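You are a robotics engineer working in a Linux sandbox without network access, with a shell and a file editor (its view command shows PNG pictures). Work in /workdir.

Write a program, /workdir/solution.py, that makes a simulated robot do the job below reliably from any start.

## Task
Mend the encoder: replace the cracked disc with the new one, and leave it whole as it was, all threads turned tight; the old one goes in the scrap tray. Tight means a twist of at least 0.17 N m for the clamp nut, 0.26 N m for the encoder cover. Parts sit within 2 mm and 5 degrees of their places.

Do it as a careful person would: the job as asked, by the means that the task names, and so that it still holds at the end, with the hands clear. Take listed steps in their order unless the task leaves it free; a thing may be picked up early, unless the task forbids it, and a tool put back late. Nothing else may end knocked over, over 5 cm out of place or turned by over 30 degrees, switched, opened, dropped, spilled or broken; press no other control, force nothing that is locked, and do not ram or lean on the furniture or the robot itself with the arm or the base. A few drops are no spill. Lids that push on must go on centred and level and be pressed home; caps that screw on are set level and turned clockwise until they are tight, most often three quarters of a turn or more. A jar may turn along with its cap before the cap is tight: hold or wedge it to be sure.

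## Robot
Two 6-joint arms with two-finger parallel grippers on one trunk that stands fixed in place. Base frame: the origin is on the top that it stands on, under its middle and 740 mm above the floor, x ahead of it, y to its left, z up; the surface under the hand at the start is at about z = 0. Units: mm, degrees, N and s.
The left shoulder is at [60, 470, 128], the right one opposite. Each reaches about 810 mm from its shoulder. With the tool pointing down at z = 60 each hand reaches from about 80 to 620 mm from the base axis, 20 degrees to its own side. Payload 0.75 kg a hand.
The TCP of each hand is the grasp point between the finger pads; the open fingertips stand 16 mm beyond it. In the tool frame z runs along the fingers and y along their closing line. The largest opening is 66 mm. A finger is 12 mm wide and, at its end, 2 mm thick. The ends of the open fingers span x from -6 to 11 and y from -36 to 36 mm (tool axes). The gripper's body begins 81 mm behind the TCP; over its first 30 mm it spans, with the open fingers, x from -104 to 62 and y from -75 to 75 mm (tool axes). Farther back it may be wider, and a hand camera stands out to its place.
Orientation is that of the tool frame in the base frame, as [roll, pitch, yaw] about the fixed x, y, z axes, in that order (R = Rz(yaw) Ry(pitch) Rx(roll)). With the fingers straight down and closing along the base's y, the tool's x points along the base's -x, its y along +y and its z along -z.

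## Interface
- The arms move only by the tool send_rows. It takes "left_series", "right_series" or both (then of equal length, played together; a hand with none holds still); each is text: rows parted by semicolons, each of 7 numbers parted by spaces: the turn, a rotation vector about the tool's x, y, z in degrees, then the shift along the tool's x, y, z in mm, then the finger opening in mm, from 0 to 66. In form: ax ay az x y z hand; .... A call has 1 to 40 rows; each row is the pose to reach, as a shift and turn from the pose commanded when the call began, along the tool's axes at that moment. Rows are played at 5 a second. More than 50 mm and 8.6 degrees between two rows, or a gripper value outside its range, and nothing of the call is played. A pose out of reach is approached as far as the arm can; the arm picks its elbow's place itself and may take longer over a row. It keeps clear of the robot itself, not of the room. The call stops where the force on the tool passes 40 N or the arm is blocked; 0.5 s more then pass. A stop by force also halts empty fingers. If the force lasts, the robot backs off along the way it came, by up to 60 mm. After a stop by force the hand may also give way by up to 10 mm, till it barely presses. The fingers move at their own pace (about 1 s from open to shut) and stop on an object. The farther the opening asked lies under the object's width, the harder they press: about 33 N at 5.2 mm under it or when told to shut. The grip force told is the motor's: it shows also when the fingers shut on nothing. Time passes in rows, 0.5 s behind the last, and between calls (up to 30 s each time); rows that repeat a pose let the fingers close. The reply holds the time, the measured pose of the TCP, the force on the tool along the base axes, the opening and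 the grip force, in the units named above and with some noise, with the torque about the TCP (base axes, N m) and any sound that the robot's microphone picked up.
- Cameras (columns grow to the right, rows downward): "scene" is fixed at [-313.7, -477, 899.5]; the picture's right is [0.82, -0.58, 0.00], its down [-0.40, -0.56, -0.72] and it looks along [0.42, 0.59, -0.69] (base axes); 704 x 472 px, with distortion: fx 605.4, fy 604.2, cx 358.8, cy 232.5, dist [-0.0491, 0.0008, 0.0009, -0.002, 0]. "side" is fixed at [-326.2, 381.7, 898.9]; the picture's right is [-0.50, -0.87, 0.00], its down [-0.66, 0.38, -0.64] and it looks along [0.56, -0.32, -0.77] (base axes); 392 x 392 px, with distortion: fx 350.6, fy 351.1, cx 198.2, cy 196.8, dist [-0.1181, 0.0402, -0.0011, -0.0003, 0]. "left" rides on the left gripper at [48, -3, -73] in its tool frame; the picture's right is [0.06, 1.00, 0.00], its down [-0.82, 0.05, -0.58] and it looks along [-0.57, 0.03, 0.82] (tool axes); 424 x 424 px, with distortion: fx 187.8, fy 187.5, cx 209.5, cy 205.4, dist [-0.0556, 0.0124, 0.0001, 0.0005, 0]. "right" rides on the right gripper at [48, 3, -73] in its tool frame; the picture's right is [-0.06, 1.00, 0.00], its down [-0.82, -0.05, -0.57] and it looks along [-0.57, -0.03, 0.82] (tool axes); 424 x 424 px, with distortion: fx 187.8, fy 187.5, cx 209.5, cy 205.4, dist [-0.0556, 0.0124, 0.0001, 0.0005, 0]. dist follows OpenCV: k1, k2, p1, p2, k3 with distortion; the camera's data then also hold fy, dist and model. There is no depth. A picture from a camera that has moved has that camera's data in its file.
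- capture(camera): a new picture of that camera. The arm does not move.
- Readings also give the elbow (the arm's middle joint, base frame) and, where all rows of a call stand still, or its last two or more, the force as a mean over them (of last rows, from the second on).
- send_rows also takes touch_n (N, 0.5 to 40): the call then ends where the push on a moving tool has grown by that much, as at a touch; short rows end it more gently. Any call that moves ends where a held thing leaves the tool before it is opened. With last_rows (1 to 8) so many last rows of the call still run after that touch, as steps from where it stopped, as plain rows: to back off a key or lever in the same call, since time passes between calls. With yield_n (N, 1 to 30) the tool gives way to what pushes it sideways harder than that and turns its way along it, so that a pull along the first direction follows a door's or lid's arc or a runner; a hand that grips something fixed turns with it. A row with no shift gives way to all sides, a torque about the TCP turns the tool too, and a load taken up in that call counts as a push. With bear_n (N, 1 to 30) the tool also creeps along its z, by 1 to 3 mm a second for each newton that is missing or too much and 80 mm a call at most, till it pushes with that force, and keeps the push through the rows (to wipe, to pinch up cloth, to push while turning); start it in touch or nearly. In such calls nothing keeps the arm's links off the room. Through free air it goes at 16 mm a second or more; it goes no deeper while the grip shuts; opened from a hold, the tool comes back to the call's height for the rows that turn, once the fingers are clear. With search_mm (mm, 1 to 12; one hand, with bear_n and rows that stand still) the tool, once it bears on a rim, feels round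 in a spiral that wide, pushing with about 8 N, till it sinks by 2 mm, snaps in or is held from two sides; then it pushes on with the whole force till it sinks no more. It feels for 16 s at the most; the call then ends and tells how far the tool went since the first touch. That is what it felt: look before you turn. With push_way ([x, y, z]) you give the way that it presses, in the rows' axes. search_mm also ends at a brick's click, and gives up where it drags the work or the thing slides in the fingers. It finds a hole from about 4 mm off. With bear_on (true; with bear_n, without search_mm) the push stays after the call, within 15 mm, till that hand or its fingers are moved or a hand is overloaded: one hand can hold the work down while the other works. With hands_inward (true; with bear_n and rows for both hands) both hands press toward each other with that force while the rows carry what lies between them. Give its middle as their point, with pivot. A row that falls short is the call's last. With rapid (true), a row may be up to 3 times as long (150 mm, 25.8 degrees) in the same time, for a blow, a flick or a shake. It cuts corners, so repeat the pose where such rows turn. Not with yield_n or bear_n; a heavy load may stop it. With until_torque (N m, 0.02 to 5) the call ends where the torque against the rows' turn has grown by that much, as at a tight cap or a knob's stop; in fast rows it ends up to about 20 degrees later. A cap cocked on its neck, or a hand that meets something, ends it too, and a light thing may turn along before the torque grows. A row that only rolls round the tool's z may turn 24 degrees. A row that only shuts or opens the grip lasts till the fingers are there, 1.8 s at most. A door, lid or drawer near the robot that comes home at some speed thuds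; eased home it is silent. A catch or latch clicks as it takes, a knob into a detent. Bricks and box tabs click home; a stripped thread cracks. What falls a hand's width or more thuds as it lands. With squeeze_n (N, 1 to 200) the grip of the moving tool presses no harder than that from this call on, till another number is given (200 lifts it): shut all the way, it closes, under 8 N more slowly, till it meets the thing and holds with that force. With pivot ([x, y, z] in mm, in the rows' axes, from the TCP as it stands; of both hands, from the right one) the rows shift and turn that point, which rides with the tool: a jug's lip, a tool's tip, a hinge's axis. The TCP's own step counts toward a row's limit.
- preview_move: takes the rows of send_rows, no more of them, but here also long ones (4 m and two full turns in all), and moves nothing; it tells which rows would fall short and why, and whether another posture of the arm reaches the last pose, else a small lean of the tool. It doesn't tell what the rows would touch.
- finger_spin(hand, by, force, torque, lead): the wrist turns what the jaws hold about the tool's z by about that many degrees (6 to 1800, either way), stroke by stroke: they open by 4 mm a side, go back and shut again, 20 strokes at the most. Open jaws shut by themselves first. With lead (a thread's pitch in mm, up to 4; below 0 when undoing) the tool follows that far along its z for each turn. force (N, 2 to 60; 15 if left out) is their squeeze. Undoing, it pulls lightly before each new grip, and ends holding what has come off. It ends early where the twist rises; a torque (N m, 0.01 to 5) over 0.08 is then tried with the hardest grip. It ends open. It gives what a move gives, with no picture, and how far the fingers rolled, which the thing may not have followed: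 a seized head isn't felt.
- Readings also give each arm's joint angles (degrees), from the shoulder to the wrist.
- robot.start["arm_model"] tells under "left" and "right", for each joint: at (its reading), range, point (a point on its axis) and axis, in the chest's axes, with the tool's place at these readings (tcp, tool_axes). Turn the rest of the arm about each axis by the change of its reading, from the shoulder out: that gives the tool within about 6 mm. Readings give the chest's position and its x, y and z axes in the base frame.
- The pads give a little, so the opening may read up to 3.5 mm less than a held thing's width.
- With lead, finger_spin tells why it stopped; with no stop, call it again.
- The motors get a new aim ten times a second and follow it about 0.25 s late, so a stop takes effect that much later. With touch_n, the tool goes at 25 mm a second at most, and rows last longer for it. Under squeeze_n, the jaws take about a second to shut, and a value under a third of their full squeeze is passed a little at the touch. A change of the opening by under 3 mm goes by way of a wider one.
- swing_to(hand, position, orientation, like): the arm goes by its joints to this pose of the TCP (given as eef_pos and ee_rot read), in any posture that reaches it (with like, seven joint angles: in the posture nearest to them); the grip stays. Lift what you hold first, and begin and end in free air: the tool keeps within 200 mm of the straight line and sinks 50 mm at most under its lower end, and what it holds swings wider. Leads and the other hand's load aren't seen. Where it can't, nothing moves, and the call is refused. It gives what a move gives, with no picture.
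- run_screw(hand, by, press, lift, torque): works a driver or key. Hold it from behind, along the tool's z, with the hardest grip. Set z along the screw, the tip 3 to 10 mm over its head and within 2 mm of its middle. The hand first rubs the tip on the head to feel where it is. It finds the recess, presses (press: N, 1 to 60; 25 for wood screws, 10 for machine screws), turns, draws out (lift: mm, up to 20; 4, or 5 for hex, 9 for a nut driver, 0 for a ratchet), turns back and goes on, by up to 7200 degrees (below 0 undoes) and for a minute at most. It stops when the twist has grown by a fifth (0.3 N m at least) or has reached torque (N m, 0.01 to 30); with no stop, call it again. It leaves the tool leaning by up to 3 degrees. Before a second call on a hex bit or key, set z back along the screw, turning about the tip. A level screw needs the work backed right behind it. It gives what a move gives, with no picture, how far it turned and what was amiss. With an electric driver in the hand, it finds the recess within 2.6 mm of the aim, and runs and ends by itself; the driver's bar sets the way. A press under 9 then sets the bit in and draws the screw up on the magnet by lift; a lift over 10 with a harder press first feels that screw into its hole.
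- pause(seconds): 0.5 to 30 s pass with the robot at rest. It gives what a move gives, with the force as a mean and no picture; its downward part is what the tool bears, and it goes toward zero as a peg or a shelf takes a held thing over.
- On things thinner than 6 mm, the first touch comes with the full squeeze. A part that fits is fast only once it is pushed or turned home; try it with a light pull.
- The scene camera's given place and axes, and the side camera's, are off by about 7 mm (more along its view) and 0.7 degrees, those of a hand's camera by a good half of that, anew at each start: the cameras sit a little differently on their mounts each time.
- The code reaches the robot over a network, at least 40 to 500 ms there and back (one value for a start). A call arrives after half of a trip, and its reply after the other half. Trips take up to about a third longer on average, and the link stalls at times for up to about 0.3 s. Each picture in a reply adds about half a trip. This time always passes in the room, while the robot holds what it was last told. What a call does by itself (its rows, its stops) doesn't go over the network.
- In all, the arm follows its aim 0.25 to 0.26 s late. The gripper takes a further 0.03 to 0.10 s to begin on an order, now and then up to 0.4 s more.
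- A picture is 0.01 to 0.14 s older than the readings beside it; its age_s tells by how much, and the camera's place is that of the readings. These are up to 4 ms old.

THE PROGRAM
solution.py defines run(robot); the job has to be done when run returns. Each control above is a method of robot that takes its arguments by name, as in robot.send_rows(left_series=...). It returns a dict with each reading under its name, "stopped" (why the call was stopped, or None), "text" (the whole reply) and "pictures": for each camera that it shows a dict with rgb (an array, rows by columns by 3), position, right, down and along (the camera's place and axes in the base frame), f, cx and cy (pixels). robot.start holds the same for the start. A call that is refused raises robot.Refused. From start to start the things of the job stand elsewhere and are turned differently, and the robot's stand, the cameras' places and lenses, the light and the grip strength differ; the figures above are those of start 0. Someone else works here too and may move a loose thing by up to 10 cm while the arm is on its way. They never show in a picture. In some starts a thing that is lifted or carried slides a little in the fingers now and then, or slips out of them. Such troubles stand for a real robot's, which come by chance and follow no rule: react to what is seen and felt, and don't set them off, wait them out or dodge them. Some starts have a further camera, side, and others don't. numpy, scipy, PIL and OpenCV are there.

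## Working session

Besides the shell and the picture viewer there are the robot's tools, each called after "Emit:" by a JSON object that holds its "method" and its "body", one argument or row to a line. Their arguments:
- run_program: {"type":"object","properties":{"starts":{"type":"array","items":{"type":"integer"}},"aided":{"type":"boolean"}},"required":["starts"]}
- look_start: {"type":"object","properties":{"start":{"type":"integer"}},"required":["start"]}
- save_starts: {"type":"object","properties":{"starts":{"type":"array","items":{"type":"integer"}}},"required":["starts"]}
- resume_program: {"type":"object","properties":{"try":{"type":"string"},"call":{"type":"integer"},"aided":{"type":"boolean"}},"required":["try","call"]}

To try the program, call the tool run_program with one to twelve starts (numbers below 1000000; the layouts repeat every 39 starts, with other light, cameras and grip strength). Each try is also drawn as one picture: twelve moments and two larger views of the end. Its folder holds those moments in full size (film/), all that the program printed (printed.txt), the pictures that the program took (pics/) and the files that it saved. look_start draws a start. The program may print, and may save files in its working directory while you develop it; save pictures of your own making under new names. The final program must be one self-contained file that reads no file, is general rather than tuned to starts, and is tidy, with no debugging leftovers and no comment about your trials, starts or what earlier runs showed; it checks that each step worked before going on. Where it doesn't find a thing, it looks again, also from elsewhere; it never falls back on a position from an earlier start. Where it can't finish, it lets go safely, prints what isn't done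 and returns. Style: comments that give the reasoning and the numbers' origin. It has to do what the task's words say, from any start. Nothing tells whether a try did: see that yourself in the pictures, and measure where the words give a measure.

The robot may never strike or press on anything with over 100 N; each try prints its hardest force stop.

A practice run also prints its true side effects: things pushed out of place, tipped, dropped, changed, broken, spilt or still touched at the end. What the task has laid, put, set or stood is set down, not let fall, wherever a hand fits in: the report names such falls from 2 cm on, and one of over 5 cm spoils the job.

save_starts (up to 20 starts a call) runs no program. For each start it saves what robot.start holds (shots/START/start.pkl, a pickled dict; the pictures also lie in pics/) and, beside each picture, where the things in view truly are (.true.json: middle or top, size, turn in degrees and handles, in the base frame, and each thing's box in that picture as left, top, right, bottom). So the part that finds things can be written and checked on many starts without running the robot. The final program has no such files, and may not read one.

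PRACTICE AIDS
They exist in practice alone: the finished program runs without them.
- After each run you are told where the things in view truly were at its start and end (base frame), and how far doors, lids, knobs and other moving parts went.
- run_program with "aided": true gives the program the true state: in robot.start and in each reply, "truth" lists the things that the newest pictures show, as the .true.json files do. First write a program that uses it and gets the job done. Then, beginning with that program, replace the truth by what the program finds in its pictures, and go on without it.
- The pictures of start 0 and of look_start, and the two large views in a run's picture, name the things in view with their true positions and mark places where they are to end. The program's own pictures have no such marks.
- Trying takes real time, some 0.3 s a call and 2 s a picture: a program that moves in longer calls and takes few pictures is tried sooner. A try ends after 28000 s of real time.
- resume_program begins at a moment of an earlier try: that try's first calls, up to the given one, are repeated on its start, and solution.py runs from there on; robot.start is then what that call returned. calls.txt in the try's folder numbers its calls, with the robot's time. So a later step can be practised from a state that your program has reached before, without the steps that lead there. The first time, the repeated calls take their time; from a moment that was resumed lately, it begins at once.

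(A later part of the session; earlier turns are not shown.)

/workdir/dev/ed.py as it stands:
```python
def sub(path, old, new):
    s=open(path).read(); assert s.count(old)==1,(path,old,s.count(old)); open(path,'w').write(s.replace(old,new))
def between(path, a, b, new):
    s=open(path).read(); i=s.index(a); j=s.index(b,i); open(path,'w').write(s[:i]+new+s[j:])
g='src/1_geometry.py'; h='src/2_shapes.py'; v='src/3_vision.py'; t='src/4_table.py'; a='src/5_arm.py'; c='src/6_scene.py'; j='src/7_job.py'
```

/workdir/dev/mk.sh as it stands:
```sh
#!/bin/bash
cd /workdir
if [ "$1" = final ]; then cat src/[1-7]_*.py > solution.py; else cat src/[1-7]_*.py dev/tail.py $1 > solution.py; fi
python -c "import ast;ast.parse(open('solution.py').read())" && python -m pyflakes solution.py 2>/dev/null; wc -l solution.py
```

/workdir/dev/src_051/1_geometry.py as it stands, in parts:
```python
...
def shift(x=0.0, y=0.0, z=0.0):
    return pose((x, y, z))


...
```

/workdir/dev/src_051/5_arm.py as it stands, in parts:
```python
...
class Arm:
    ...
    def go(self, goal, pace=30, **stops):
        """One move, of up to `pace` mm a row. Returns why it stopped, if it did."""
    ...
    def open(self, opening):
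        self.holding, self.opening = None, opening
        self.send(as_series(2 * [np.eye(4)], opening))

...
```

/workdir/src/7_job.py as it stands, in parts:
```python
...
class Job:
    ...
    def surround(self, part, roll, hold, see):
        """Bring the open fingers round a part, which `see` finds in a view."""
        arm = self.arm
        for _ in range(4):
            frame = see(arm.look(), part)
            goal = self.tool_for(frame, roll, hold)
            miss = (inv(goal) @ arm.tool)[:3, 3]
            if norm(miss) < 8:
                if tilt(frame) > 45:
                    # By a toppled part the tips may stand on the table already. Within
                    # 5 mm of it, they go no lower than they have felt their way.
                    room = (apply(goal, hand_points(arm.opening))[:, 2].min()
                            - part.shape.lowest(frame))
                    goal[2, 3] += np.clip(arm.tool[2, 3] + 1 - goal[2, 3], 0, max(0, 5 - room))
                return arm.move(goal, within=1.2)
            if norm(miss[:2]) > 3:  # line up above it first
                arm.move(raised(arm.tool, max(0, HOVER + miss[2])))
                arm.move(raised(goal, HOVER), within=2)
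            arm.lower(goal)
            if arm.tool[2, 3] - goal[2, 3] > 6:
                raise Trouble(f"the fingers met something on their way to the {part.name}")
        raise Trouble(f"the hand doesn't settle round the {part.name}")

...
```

```bash
cd /workdir; grep -v "preview\|move miss" runs/053_start201/log.txt | cut -c1-260 | sed -n 1,130p
```

```text
=== fetch clamp nut (call 0)
   truth new disc [175.0, 140.0, 76.0] tilt 0 yaw 115.0
   truth encoder cover [29.0, 186.0, 28.0] tilt 0 yaw -150.0
   truth disc carrier [217.0, 393.0, 11.0] tilt 0 yaw -64.0
   truth scrap tray [215.0, -90.0, 12.0] tilt 0 yaw -90.0
c1 t389.0 fetch/open/send n2 [0.000 0.000 0.000 0.000 0.000 0.000 40.000]  [198.9, 271.7, 170.2] q6 0.1 F [0.9, 0.8, 0.8] Mz -0.05 w 40.1 0.0  
   truth clamp nut [226.0, 318.0, 10.0] tilt 180 yaw -66.0
   spot p1 clamp nut ('0.90', array([237.5 , 317.55,  14.19]), array([ 0.,  0., -1.])) [(0.9, 179, array([238., 318.])), (0.76, 0, array([237., 317.])), (0.62, 58, array([248., 318.])), (0.6, 58, array([246., 324.]))]
=== turn_up clamp nut (call 2)
=== pick_up clamp nut  (call 2)
c5 t393.1 travel/roll/send n8 [0 0 -141.907 0 0 -0.000 40]  [198.7, 271.7, 169.8] q6 141.1 F [0.4, -0.7, 0.5] Mz -0.06 w 40.1 0.0  
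c6 t399.0 move/go/send n26 [26.918 -41.771 62.166 -45.955 3.990 -1.806 40.000]  [197.8, 316.0, 172.0] q6 118.7 F [0.8, -2.9, -0.2] Mz -0.03 w 40.1 0.1  
c7 t402.4 move/go/send n14 [0.343 -1.402 0.504 86.321 -6.910 89.353 40.000]  [203.7, 313.4, 49.7] q6 142.1 F [-2.1, -1.0, 1.0] Mz 0.04 w 40.1 0.1  
   fit p2 fit_lying NUT m=0.75 at [240.16 321.47  12.57] d [ 2.66  3.92 -1.62] rot [-0.12  0.4  -0.  ] tilt 179.7
      others [(0.76, 179, array([240., 321.])), (0.49, 90, array([249., 326.])), (0.49, 89, array([235., 308.]))]
c9 t404.5 move/go/send n3 [-0.053 1.390 -1.851 -3.108 -3.669 -1.036 40.000]  [205.6, 316.1, 49.4] q6 141.6 F [-0.7, 0.8, -3.4] Mz 0.01 w 40.1 0.1  
c10 t408.8 lower/go/send n19 [-0.810 -0.612 0.614 2.123 4.914 49.787 40.000] {'touch_n': 8} [231.7, 325.8, 22.7] q6 147.2 F [-0.2, 1.6, 0.3] Mz -0.08 w 40.1 0.1 stopped in row 17 (left hand): the force on the tool changed by as much as was asked; the commanded
c11 t410.1 lower/go/send n5 [0.206 0.383 -0.070 -0.054 -1.828 6.240 40.000] {'touch_n': 8} [231.8, 325.7, 22.5] q6 147.1 F [-1.9, 0.4, 1.0] Mz -0.03 w 40.5 1.4 stopped in row 3 (left hand): the force on the tool changed by as much as was asked; the commanded p
   fit p3 fit_lying NUT m=0.72 at [236.93 320.61  14.68] d [-3.23 -0.86  2.11] rot [0.28 0.74 0.  ] tilt 178.9
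      others [(0.72, 179, array([237., 321.])), (0.44, 0, array([236., 321.])), (0.42, 89, array([230., 331.]))]
c13 t412.7 move/go/send n3 [0.881 1.295 0.601 -2.686 -1.422 -1.154 40.000]  [232.8, 323.1, 24.9] q6 144.3 F [-0.3, -3.0, -2.6] Mz 0.0 w 40.1 0.0  
c14 t414.0 move/go/send n3 [-0.651 -0.689 0.106 0.544 2.182 2.606 40.000]  [233.3, 324.3, 23.7] q6 145.1 F [-0.5, -1.4, 2.1] Mz -0.02 w 40.1 0.0  
c15 t415.3 move/go/send n3 [-0.102 -0.286 0.525 1.220 -0.019 0.169 40.000]  [233.4, 325.1, 22.6] q6 145.3 F [-2.5, -0.3, 5.1] Mz -0.1 w 40.1 0.4  
   truth clamp nut [227.0, 318.0, 10.0] tilt 180 yaw -66.0
c16 t416.7 pick_up/close_on/send n3 [0.000 0.000 0.000 0.000 0.000 0.000 0.000]  [233.4, 325.1, 22.5] q6 145.3 F [0.7, -1.3, 1.6] Mz 0.1 w 23.5 32.9  
=== lift clamp nut [-6.62  0.    4.28] (call 16)
   truth clamp nut [227.0, 318.0, 35.0] tilt 180 yaw -66.0
c17 t418.8 lift/go/send n7 [0.698 0.476 -0.799 -20.633 -4.294 -20.864 0.000]  [232.5, 325.2, 47.5] q6 138.1 F [-0.1, 1.4, -3.3] Mz 0.03 w 23.5 33.2  
   truth clamp nut [225.0, 320.0, 165.0] tilt 180 yaw -65.0
c18 t422.4 move/go/send n15 [-0.854 1.276 -0.099 -90.544 8.095 -89.600 0.000]  [227.4, 327.2, 174.5] q6 111.2 F [-0.5, 0.1, -2.7] Mz -0.04 w 23.5 33.0  
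      in hand p4 clamp nut True [-6.03 -0.11  5.46] [   0.01 -135.06    0.  ] 0.48
=== set_aside clamp nut (call 19)
   truth clamp nut [225.0, 320.0, 166.0] tilt 180 yaw -65.0
=== set_down clamp nut [212.   260.    -4.94] 10 -105.0 (call 21)
   truth clamp nut [226.0, 323.0, 168.0] tilt 112 yaw -177.0
c22 t425.4 travel/roll/send n6 [0 0 105.852 0 0 -0.000 0.0]  [227.8, 327.1, 175.4] q6 5.5 F [-0.4, 0.7, -1.4] Mz 0.03 w 23.5 33.1  
   truth clamp nut [206.0, 261.0, 165.0] tilt 104 yaw -133.0
c23 t430.8 move/go/send n24 [55.855 32.089 -24.767 -61.595 -7.171 -25.931 0.000]  [215.0, 260.9, 176.4] q6 6.7 F [-2.9, 3.4, -1.6] Mz -0.04 w 23.5 33.1  
   truth clamp nut [204.0, 259.0, 60.0] tilt 104 yaw -133.0
c24 t433.1 move/go/send n8 [0.259 0.544 0.765 -55.935 -3.312 93.704 0.000]  [213.5, 260.1, 71.3] q6 5.2 F [0.3, -0.8, 1.5] Mz 0.0 w 23.5 32.8  
      in hand p5 clamp nut True [-5.94  0.04  5.24] [  -0.32 -134.92   -0.  ] 0.45
   truth clamp nut [205.0, 259.0, 14.0] tilt 104 yaw -133.0
c26 t438.0 lower/go/send n25 [-0.307 -0.514 0.335 -34.029 -0.701 51.840 0.000] {'touch_n': 8} [214.0, 260.1, 25.6] q6 4.5 F [0.4, -0.2, 2.8] Mz 0.01 w 23.5 32.8 stopped in row 20 (left hand): the force on the tool changed by as much as was asked; the commanded
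c27 t439.4 lower/go/send n8 [-0.187 -0.772 -0.540 -8.404 -0.558 11.653 0.000] {'touch_n': 8} [214.1, 260.0, 25.7] q6 4.6 F [0.9, -0.2, 2.8] Mz 0.0 w 23.5 33.1 stopped in row 4 (left hand): the force on the tool changed by as much as was asked; the commanded po
   truth clamp nut [210.0, 261.0, 13.0] tilt 90 yaw -137.0
c28 t440.7 let_go/open/send n2 [0.000 0.000 0.000 0.000 0.000 0.000 40.000]  [214.4, 260.2, 25.7] q6 4.6 F [0.4, -1.1, 0.2] Mz -0.02 w 40.5 0.1  
c29 t442.8 let_go/go/send n7 [0.314 -1.649 -0.354 1.656 2.889 -54.980 40.000]  [231.9, 244.1, 67.5] q6 4.8 F [-0.6, -0.8, -2.1] Mz -0.04 w 40.5 0.1  
   fit p6 fit_lying NUT m=0.45 at [227.83 252.19   9.94] d [ 6.34  0.52 -1.02] rot [ 0.04  0.04 -0.48] tilt 104.3
      others [(0.54, 90, array([226., 254.])), (0.49, 89, array([226., 253.])), (0.48, 0, array([218., 262.]))]
>>> Mishap: the clamp nut is no longer where it was.
=== back_off (call 30)
c31 t444.7 back_off/open/send n2 [0.000 0.000 0.000 0.000 0.000 0.000 56.500]  [232.3, 243.9, 68.0] q6 4.8 F [-0.2, -1.0, -3.0] Mz -0.05 w 56.4 0.0  
c32 t446.8 back_off/go/send n7 [0.051 -0.839 0.037 26.212 0.054 -41.813 56.500]  [233.4, 243.4, 117.1] q6 5.2 F [0.6, 0.4, -2.8] Mz -0.02 w 56.4 0.1  
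c33 t448.4 back_off/go/send n5 [0.176 -0.580 0.096 33.633 -0.506 -54.772 56.500]  [233.6, 243.6, 179.5] q6 5.9 F [0.4, 0.8, -2.5] Mz -0.07 w 56.4 0.0  
=== fetch clamp nut (call 33)
c34 t449.7 fetch/open/send n2 [0.000 0.000 0.000 0.000 0.000 0.000 40.000]  [233.6, 243.5, 180.0] q6 6.1 F [-0.3, -0.2, -2.9] Mz -0.07 w 40.5 0.1  
c35 t452.5 move/go/send n11 [-3.157 -28.259 9.764 19.238 -1.757 22.925 40.000]  [214.5, 262.3, 175.7] q6 -0.1 F [2.5, -3.0, 1.1] Mz 0.06 w 40.5 0.1  
   spot p7 clamp nut ('0.60', array([228.  , 251.28,   9.52]), array([-0.66,  0.71, -0.24])) [(0.64, 104, array([228., 251.])), (0.6, 90, array([228., 251.])), (0.58, 90, array([228., 251.])), (0.46, 58, array([225., 256.]))]
=== turn_up clamp nut (call 36)
=== pick_up clamp nut  (call 36)
c38 t456.2 travel/roll/send n6 [0 0 -102.697 0 0 -0.000 40]  [214.0, 262.2, 175.3] q6 102.2 F [1.2, -1.1, 1.0] Mz -0.05 w 40.5 0.2  
c39 t463.5 move/go/send n33 [33.330 -38.052 90.548 -9.264 38.022 9.052 40.000]  [190.2, 293.6, 169.1] q6 40.5 F [-1.4, -2.3, 1.9] Mz 0.09 w 40.5 0.1  
c40 t464.9 move/go/send n4 [-0.298 1.240 -0.462 -1.511 2.051 1.061 40.000]  [191.4, 296.3, 164.1] q6 38.7 F [-2.0, 0.1, -2.4] Mz 0.01 w 40.5 0.0  
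c41 t472.4 move/go/send n34 [-1.312 -2.295 -0.276 75.599 -5.903 91.179 40.000]  [200.8, 290.9, 53.2] q6 101.9 F [-1.9, -1.1, 1.3] Mz 0.05 w 40.5 0.0  
   fit p8 fit_lying NUT m=0.72 at [223.42 255.74  10.57] d [-4.58  4.47  1.05] rot [0.18 0.19 2.47] tilt 103.8
      others [(0.83, 89, array([225., 254.])), (0.82, 89, array([225., 254.])), (0.71, 90, array([205., 273.]))]
c43 t478.8 move/go/send n25 [-3.632 16.316 1.409 -7.852 -7.290 -3.262 40.000]  [195.7, 288.1, 55.8] q6 56.5 F [-0.9, 0.8, -2.0] Mz 0.01 w 40.5 0.1  
c44 t483.4 lower/go/send n19 [-0.252 -1.289 -0.240 -5.848 -1.139 45.501 40.000] {'touch_n': 8} [218.1, 274.1, 20.6] q6 76.1 F [0.0, 0.4, 4.0] Mz -0.04 w 40.1 0.1 stopped in row 19 (left hand): the force on the tool changed by as much as was asked; the commande
c45 t484.6 lower/go/send n3 [0.126 -0.118 0.794 0.196 -2.499 0.790 40.000] {'touch_n': 8} [218.2, 274.1, 20.8] q6 76.7 F [1.8, 3.5, 4.2] Mz -0.04 w 40.1 0.0  
   fit p9 fit_lying NUT m=0.65 at [224.91 254.1    9.11] d [-0.13 -0.15  2.16] rot [ 0.01  0.01 -2.21] tilt 89.9
      others [(0.67, 89, array([225., 254.])), (0.65, 89, array([226., 255.])), (0.6, 58, array([224., 259.]))]
c47 t487.5 move/go/send n5 [1.688 -0.003 1.838 3.267 3.640 -1.905 40.000]  [216.6, 275.9, 20.7] q6 71.0 F [1.5, -2.5, 1.1] Mz 0.02 w 40.5 0.1  
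c48 t488.8 move/go/send n3 [-0.329 0.452 -0.312 -2.955 -0.128 2.262 40.000]  [216.1, 275.8, 20.1] q6 70.6 F [-12.2, 13.7, 16.7] Mz -0.4 w 40.1 0.1  
>>> Mishap: the arm was held up: something is in its way.
=== back_off (call 48)
c49 t489.9 back_off/open/send n2 [0.000 0.000 0.000 0.000 0.000 0.000 56.100]  [220.2, 280.4, 21.7] q6 70.6 F [-0.3, 0.7, -0.8] Mz 0.0 w 49.0 0.0 stopped in row 1 (left hand): the force on the tool passed its limit at 48 N (the readings are from after the stop
c50 t493.7 back_off/go/send n16 [0.531 0.485 -0.668 -19.857 8.926 -41.985 56.100]  [214.6, 285.5, 63.8] q6 43.9 F [-2.3, -1.0, -2.9] Mz 0.0 w 55.8 0.0  ['stops so far: 1, the hardest at 48 N']
c51 t497.4 back_off/go/send n15 [0.860 0.085 -0.025 -46.235 17.072 -95.007 56.100]  [210.6, 287.0, 169.2] q6 25.2 F [-1.8, 0.5, -3.6] Mz 0.04 w 55.8 0.0  ['stops so far: 1, the hardest at 48 N']
=== fetch clamp nut (call 51)
c52 t498.7 fetch/open/send n2 [0.000 0.000 0.000 0.000 0.000 0.000 40.000]  [210.8, 287.1, 170.3] q6 25.2 F [-0.5, -1.4, -1.9] Mz 0.09 w 39.8 0.0  ['stops so far: 1, the hardest at 48 N']
c53 t503.3 move/go/send n20 [10.991 30.135 5.630 -20.884 -11.029 8.429 40.000]  [217.6, 262.8, 173.8] q6 -0.1 F [-2.7, 1.5, -2.1] Mz 0.06 w 39.8 0.0  ['stops so far: 1, the hardest at 48 N']
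   truth cracked disc [214.0, -74.0, 12.0] tilt 0 yaw -92.0
   spot p10 clamp nut ('0.48', array([227.64, 250.67,   7.4 ]), array([-0.66,  0.75, -0.  ])) [(0.58, 90, array([228., 251.])), (0.56, 90, array([228., 250.])), (0.56, 90, array([228., 251.])), (0.4, 58, array([225., 256.]))]
c55 t507.8 move/go/send n11 [0.025 0.002 -40.308 -5.900 -0.996 1.331 40.000]  [221.1, 257.4, 172.6] q6 39.4 F [-1.9, 1.5, -1.6] Mz -0.01 w 39.8 0.0  ['stops so far: 1, the hardest at 48 N']
   spot p11 clamp nut ('0.60', array([226.86, 250.65,   6.27]), array([-0.67,  0.74, -0.  ])) [(0.66, 90, array([227., 251.])), (0.66, 89, array([227., 251.])), (0.64, 90, array([227., 251.])), (0.52, 58, array([251., 128.]))]
=== turn_up clamp nut (call 56)
=== pick_up clamp nut  (call 56)
c59 t511.8 travel/roll/send n8 [0 0 142.082 0 0 -0.000 40]  [221.9, 257.4, 171.9] q6 -101.2 F [-1.0, 1.0, -2.5] Mz 0.07 w 39.8 0.1  ['stops so far: 1, the hardest at 48 N']
c60 t519.9 move/go/send n37 [-31.812 -46.368 -104.024 -9.874 -50.056 9.685 40.000]  [192.7, 297.3, 167.3] q6 -27.7 F [2.5, 0.4, 2.3] Mz -0.1 w 39.8 0.1  ['stops so far: 1, the hardest at 48 N']
c61 t528.1 move/go/send n38 [1.428 -1.504 0.175 76.942 27.353 87.289 40.000]  [192.2, 288.5, 49.7] q6 -101.0 F [-0.8, 0.1, -0.4] Mz 0.05 w 39.8 0.1  ['stops so far: 1, the hardest at 48 N']
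   fit p12 fit_lying NUT m=0.74 at [228.18 257.56   6.47] d [1.32 6.91 0.21] rot [0.05 0.05 1.91] tilt 90.1
      others [(0.76, 90, array([209., 277.])), (0.74, 89, array([228., 257.])), (0.74, 90, array([209., 277.]))]
c63 t530.4 move/go/send n4 [-1.590 -1.474 -0.673 -1.658 2.717 -5.502 40.000]  [192.8, 293.1, 53.1] q6 -98.7 F [1.8, -2.9, 1.3] Mz 0.1 w 39.8 0.1  ['stops so far: 1, the hardest at 48 N']
c64 t536.3 lower/go/send n27 [-1.349 -1.934 0.332 -10.598 7.717 47.438 40.000] {'touch_n': 8} [218.1, 266.9, 27.7] q6 -142.8 F [1.3, -0.7, -0.1] Mz -0.01 w 39.8 0.1 stopped in row 26 (left hand): the force on the tool changed by as much as was asked; the comma
c65 t537.7 lower/go/send n5 [-0.617 0.524 -0.401 8.086 0.109 0.666 40.000] {'touch_n': 8} [219.0, 267.2, 27.9] q6 -144.1 F [-0.2, 0.2, -1.8] Mz -0.05 w 39.8 0.1 stopped in row 4 (left hand): the force on the tool changed by as much as was asked; the commanded 
   fit p13 fit_lying NUT m=0.76 at [226.51 257.74   6.94] d [-1.67  0.18  0.47] rot [-0.05 -0.05  0.17] tilt 90.2
      others [(0.76, 90, array([226., 258.])), (0.75, 90, array([227., 258.])), (0.73, 89, array([208., 277.]))]
c67 t540.5 move/go/send n5 [-0.462 -0.317 0.778 -1.218 -3.981 -1.631 40.000]  [219.2, 264.9, 31.0] q6 -146.3 F [3.1, 0.0, -1.2] Mz 0.0 w 39.8 0.1  ['stops so far: 1, the hardest at 48 N']
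c68 t541.8 move/go/send n3 [-0.106 1.930 -0.349 8.378 -0.006 1.453 40.000]  [216.3, 265.9, 27.5] q6 -146.2 F [2.0, 1.3, 4.2] Mz -0.05 w 39.8 0.0  ['stops so far: 1, the hardest at 48 N']
   truth clamp nut [211.0, 261.0, 12.0] tilt 90 yaw -137.0
c69 t543.4 pick_up/close_on/send n3 [0.000 0.000 0.000 0.000 0.000 0.000 0.000]  [215.6, 266.5, 25.9] q6 -146.2 F [0.8, -0.4, 3.9] Mz 0.01 w 23.5 33.0  ['stops so far: 1, the hardest at 48 N']
=== lift clamp nut [-6.62  0.   20.36] (call 69)
   truth clamp nut [208.0, 260.0, 39.0] tilt 90 yaw -137.0
c70 t546.9 lift/go/send n14 [1.191 -0.486 0.794 -24.440 -12.345 -16.167 0.000]  [210.5, 264.3, 50.6] q6 -122.1 F [1.7, 2.2, -2.5] Mz -0.06 w 23.5 33.2  ['stops so far: 1, the hardest at 48 N']
   truth clamp nut [206.0, 265.0, 162.0] tilt 89 yaw -137.0
c71 t555.5 move/go/send n40 [-1.787 3.949 -0.345 -76.286 -28.058 -86.123 0.000]  [204.1, 275.3, 164.1] q6 -14.3 F [1.1, 1.7, -2.6] Mz -0.05 w 23.5 32.6  ['stops so far: 1, the hardest at 48 N']
      in hand p14 clamp nut True [-7.86 -0.26 21.03] [  0.   -44.94   0.  ] 0.48
=== set_aside clamp nut (call 72)
=== set_down clamp nut [212.   260.    -4.94] 100 -8.0 (call 73)
   truth clamp nut [207.0, 265.0, 164.0] tilt 64 yaw -68.0
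c74 t557.6 travel/roll/send n4 [0 0 -63.895 0 0 -0.000 0.0]  [204.7, 275.3, 165.9] q6 50.1 F [-1.4, 1.8, -2.3] Mz -0.1 w 23.5 33.1  ['stops so far: 1, the hardest at 48 N']
   truth clamp nut [200.0, 260.0, 165.0] tilt 6 yaw -42.0
c75 t562.6 move/go/send n22 [-37.776 32.131 -36.371 -2.820 -10.482 -0.182 0.000]  [207.2, 268.0, 177.8] q6 64.0 F [-2.9, 0.9, -2.0] Mz -0.03 w 23.5 33.3  ['stops so far: 1, the hardest at 48 N']
   truth clamp nut [202.0, 259.0, 57.0] tilt 6 yaw -42.0
c76 t565.5 move/go/send n11 [-0.327 0.165 0.472 -66.898 -0.925 88.859 0.000]  [209.2, 266.4, 70.6] q6 49.2 F [1.5, 0.7, 2.6] Mz -0.05 w 23.5 33.0  ['stops so far: 1, the hardest at 48 N']
      in hand p15 clamp nut True [-7.39  0.04 20.22] [ -0.03 -44.7    0.  ] 0.73
   truth clamp nut [201.0, 257.0, 10.0] tilt 6 yaw -42.0
c78 t570.5 lower/go/send n26 [0.174 0.101 0.120 -37.884 -1.080 49.330 0.000] {'touch_n': 8} [208.0, 262.7, 24.8] q6 40.6 F [0.7, -1.3, 1.4] Mz 0.07 w 23.5 33.0 stopped in row 20 (left hand): the force on the tool changed by as much as was asked; the commanded 
c79 t572.0 lower/go/send n9 [-0.171 -0.705 -0.625 -14.111 1.099 9.738 0.000] {'touch_n': 8} [208.0, 262.9, 24.7] q6 40.8 F [-1.5, -0.5, 1.2] Mz 0.04 w 23.5 32.7 stopped in row 4 (left hand): the force on the tool changed by as much as was asked; the commanded 
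   truth clamp nut [201.0, 258.0, 10.0] tilt 0 yaw -42.0
c80 t573.4 let_go/open/send n2 [0.000 0.000 0.000 0.000 0.000 0.000 40.000]  [208.6, 264.1, 23.6] q6 40.8 F [0.9, 0.6, -1.4] Mz -0.03 w 40.5 0.0  ['stops so far: 1, the hardest at 48 N']
c81 t575.5 let_go/go/send n7 [0.992 -0.902 0.619 3.253 -3.679 -51.610 40.000]  [228.8, 282.4, 62.8] q6 44.6 F [-0.3, -0.1, -3.7] Mz 0.01 w 40.5 0.0  ['stops so far: 1, the hardest at 48 N']
   fit p16 fit_lying NUT m=0.40 at [214.23 256.29  -0.09] d [ 1.58 -1.65  4.86] rot [ 0.   -0.09  0.  ] tilt 0.1
      others [(0.4, 0, array([214., 256.])), (0.38, 179, array([212., 255.])), (0.29, 58, array([217., 246.]))]
>>> Mishap: the clamp nut is no longer where it was.
=== back_off (call 82)
c83 t577.5 back_off/open/send n2 [0.000 0.000 0.000 0.000 0.000 0.000 56.500]  [229.4, 282.6, 63.1] q6 44.6 F [0.0, -0.6, -2.9] Mz -0.03 w 56.4 0.0  ['stops so far: 1, the hardest at 48 N']
c84 t579.6 back_off/go/send n7 [0.268 -0.852 0.661 30.497 -0.786 -38.157 56.500]  [230.6, 284.4, 110.2] q6 51.0 F [0.8, 0.5, -2.9] Mz 0.0 w 56.4 0.1  ['stops so far: 1, the hardest at 48 N']
c85 t581.7 back_off/go/send n7 [0.353 -0.712 0.264 41.194 1.514 -53.677 56.500]  [230.1, 286.4, 178.3] q6 59.2 F [0.4, 0.8, -2.7] Mz 0.01 w 56.4 0.1  ['stops so far: 1, the hardest at 48 N']
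=== fetch clamp nut (call 85)
```

```bash
cd /workdir; cat > /tmp/e2.py <<'EOF'
exec(open('dev/ed.py').read())
sub(j, '''        arm = self.arm
        if arm.holding is None or arm.holding in self.scene.fitted:
''', '''        arm = self.arm
        if arm.push > 12:  # a tip that bears on something would dig in as it opens
            arm.go(shift(z=4) @ arm.tool)
        if arm.holding is None or arm.holding in self.scene.fitted:
''')
EOF
python /tmp/e2.py && dev/mk.sh
```

```text
1813 solution.py
```

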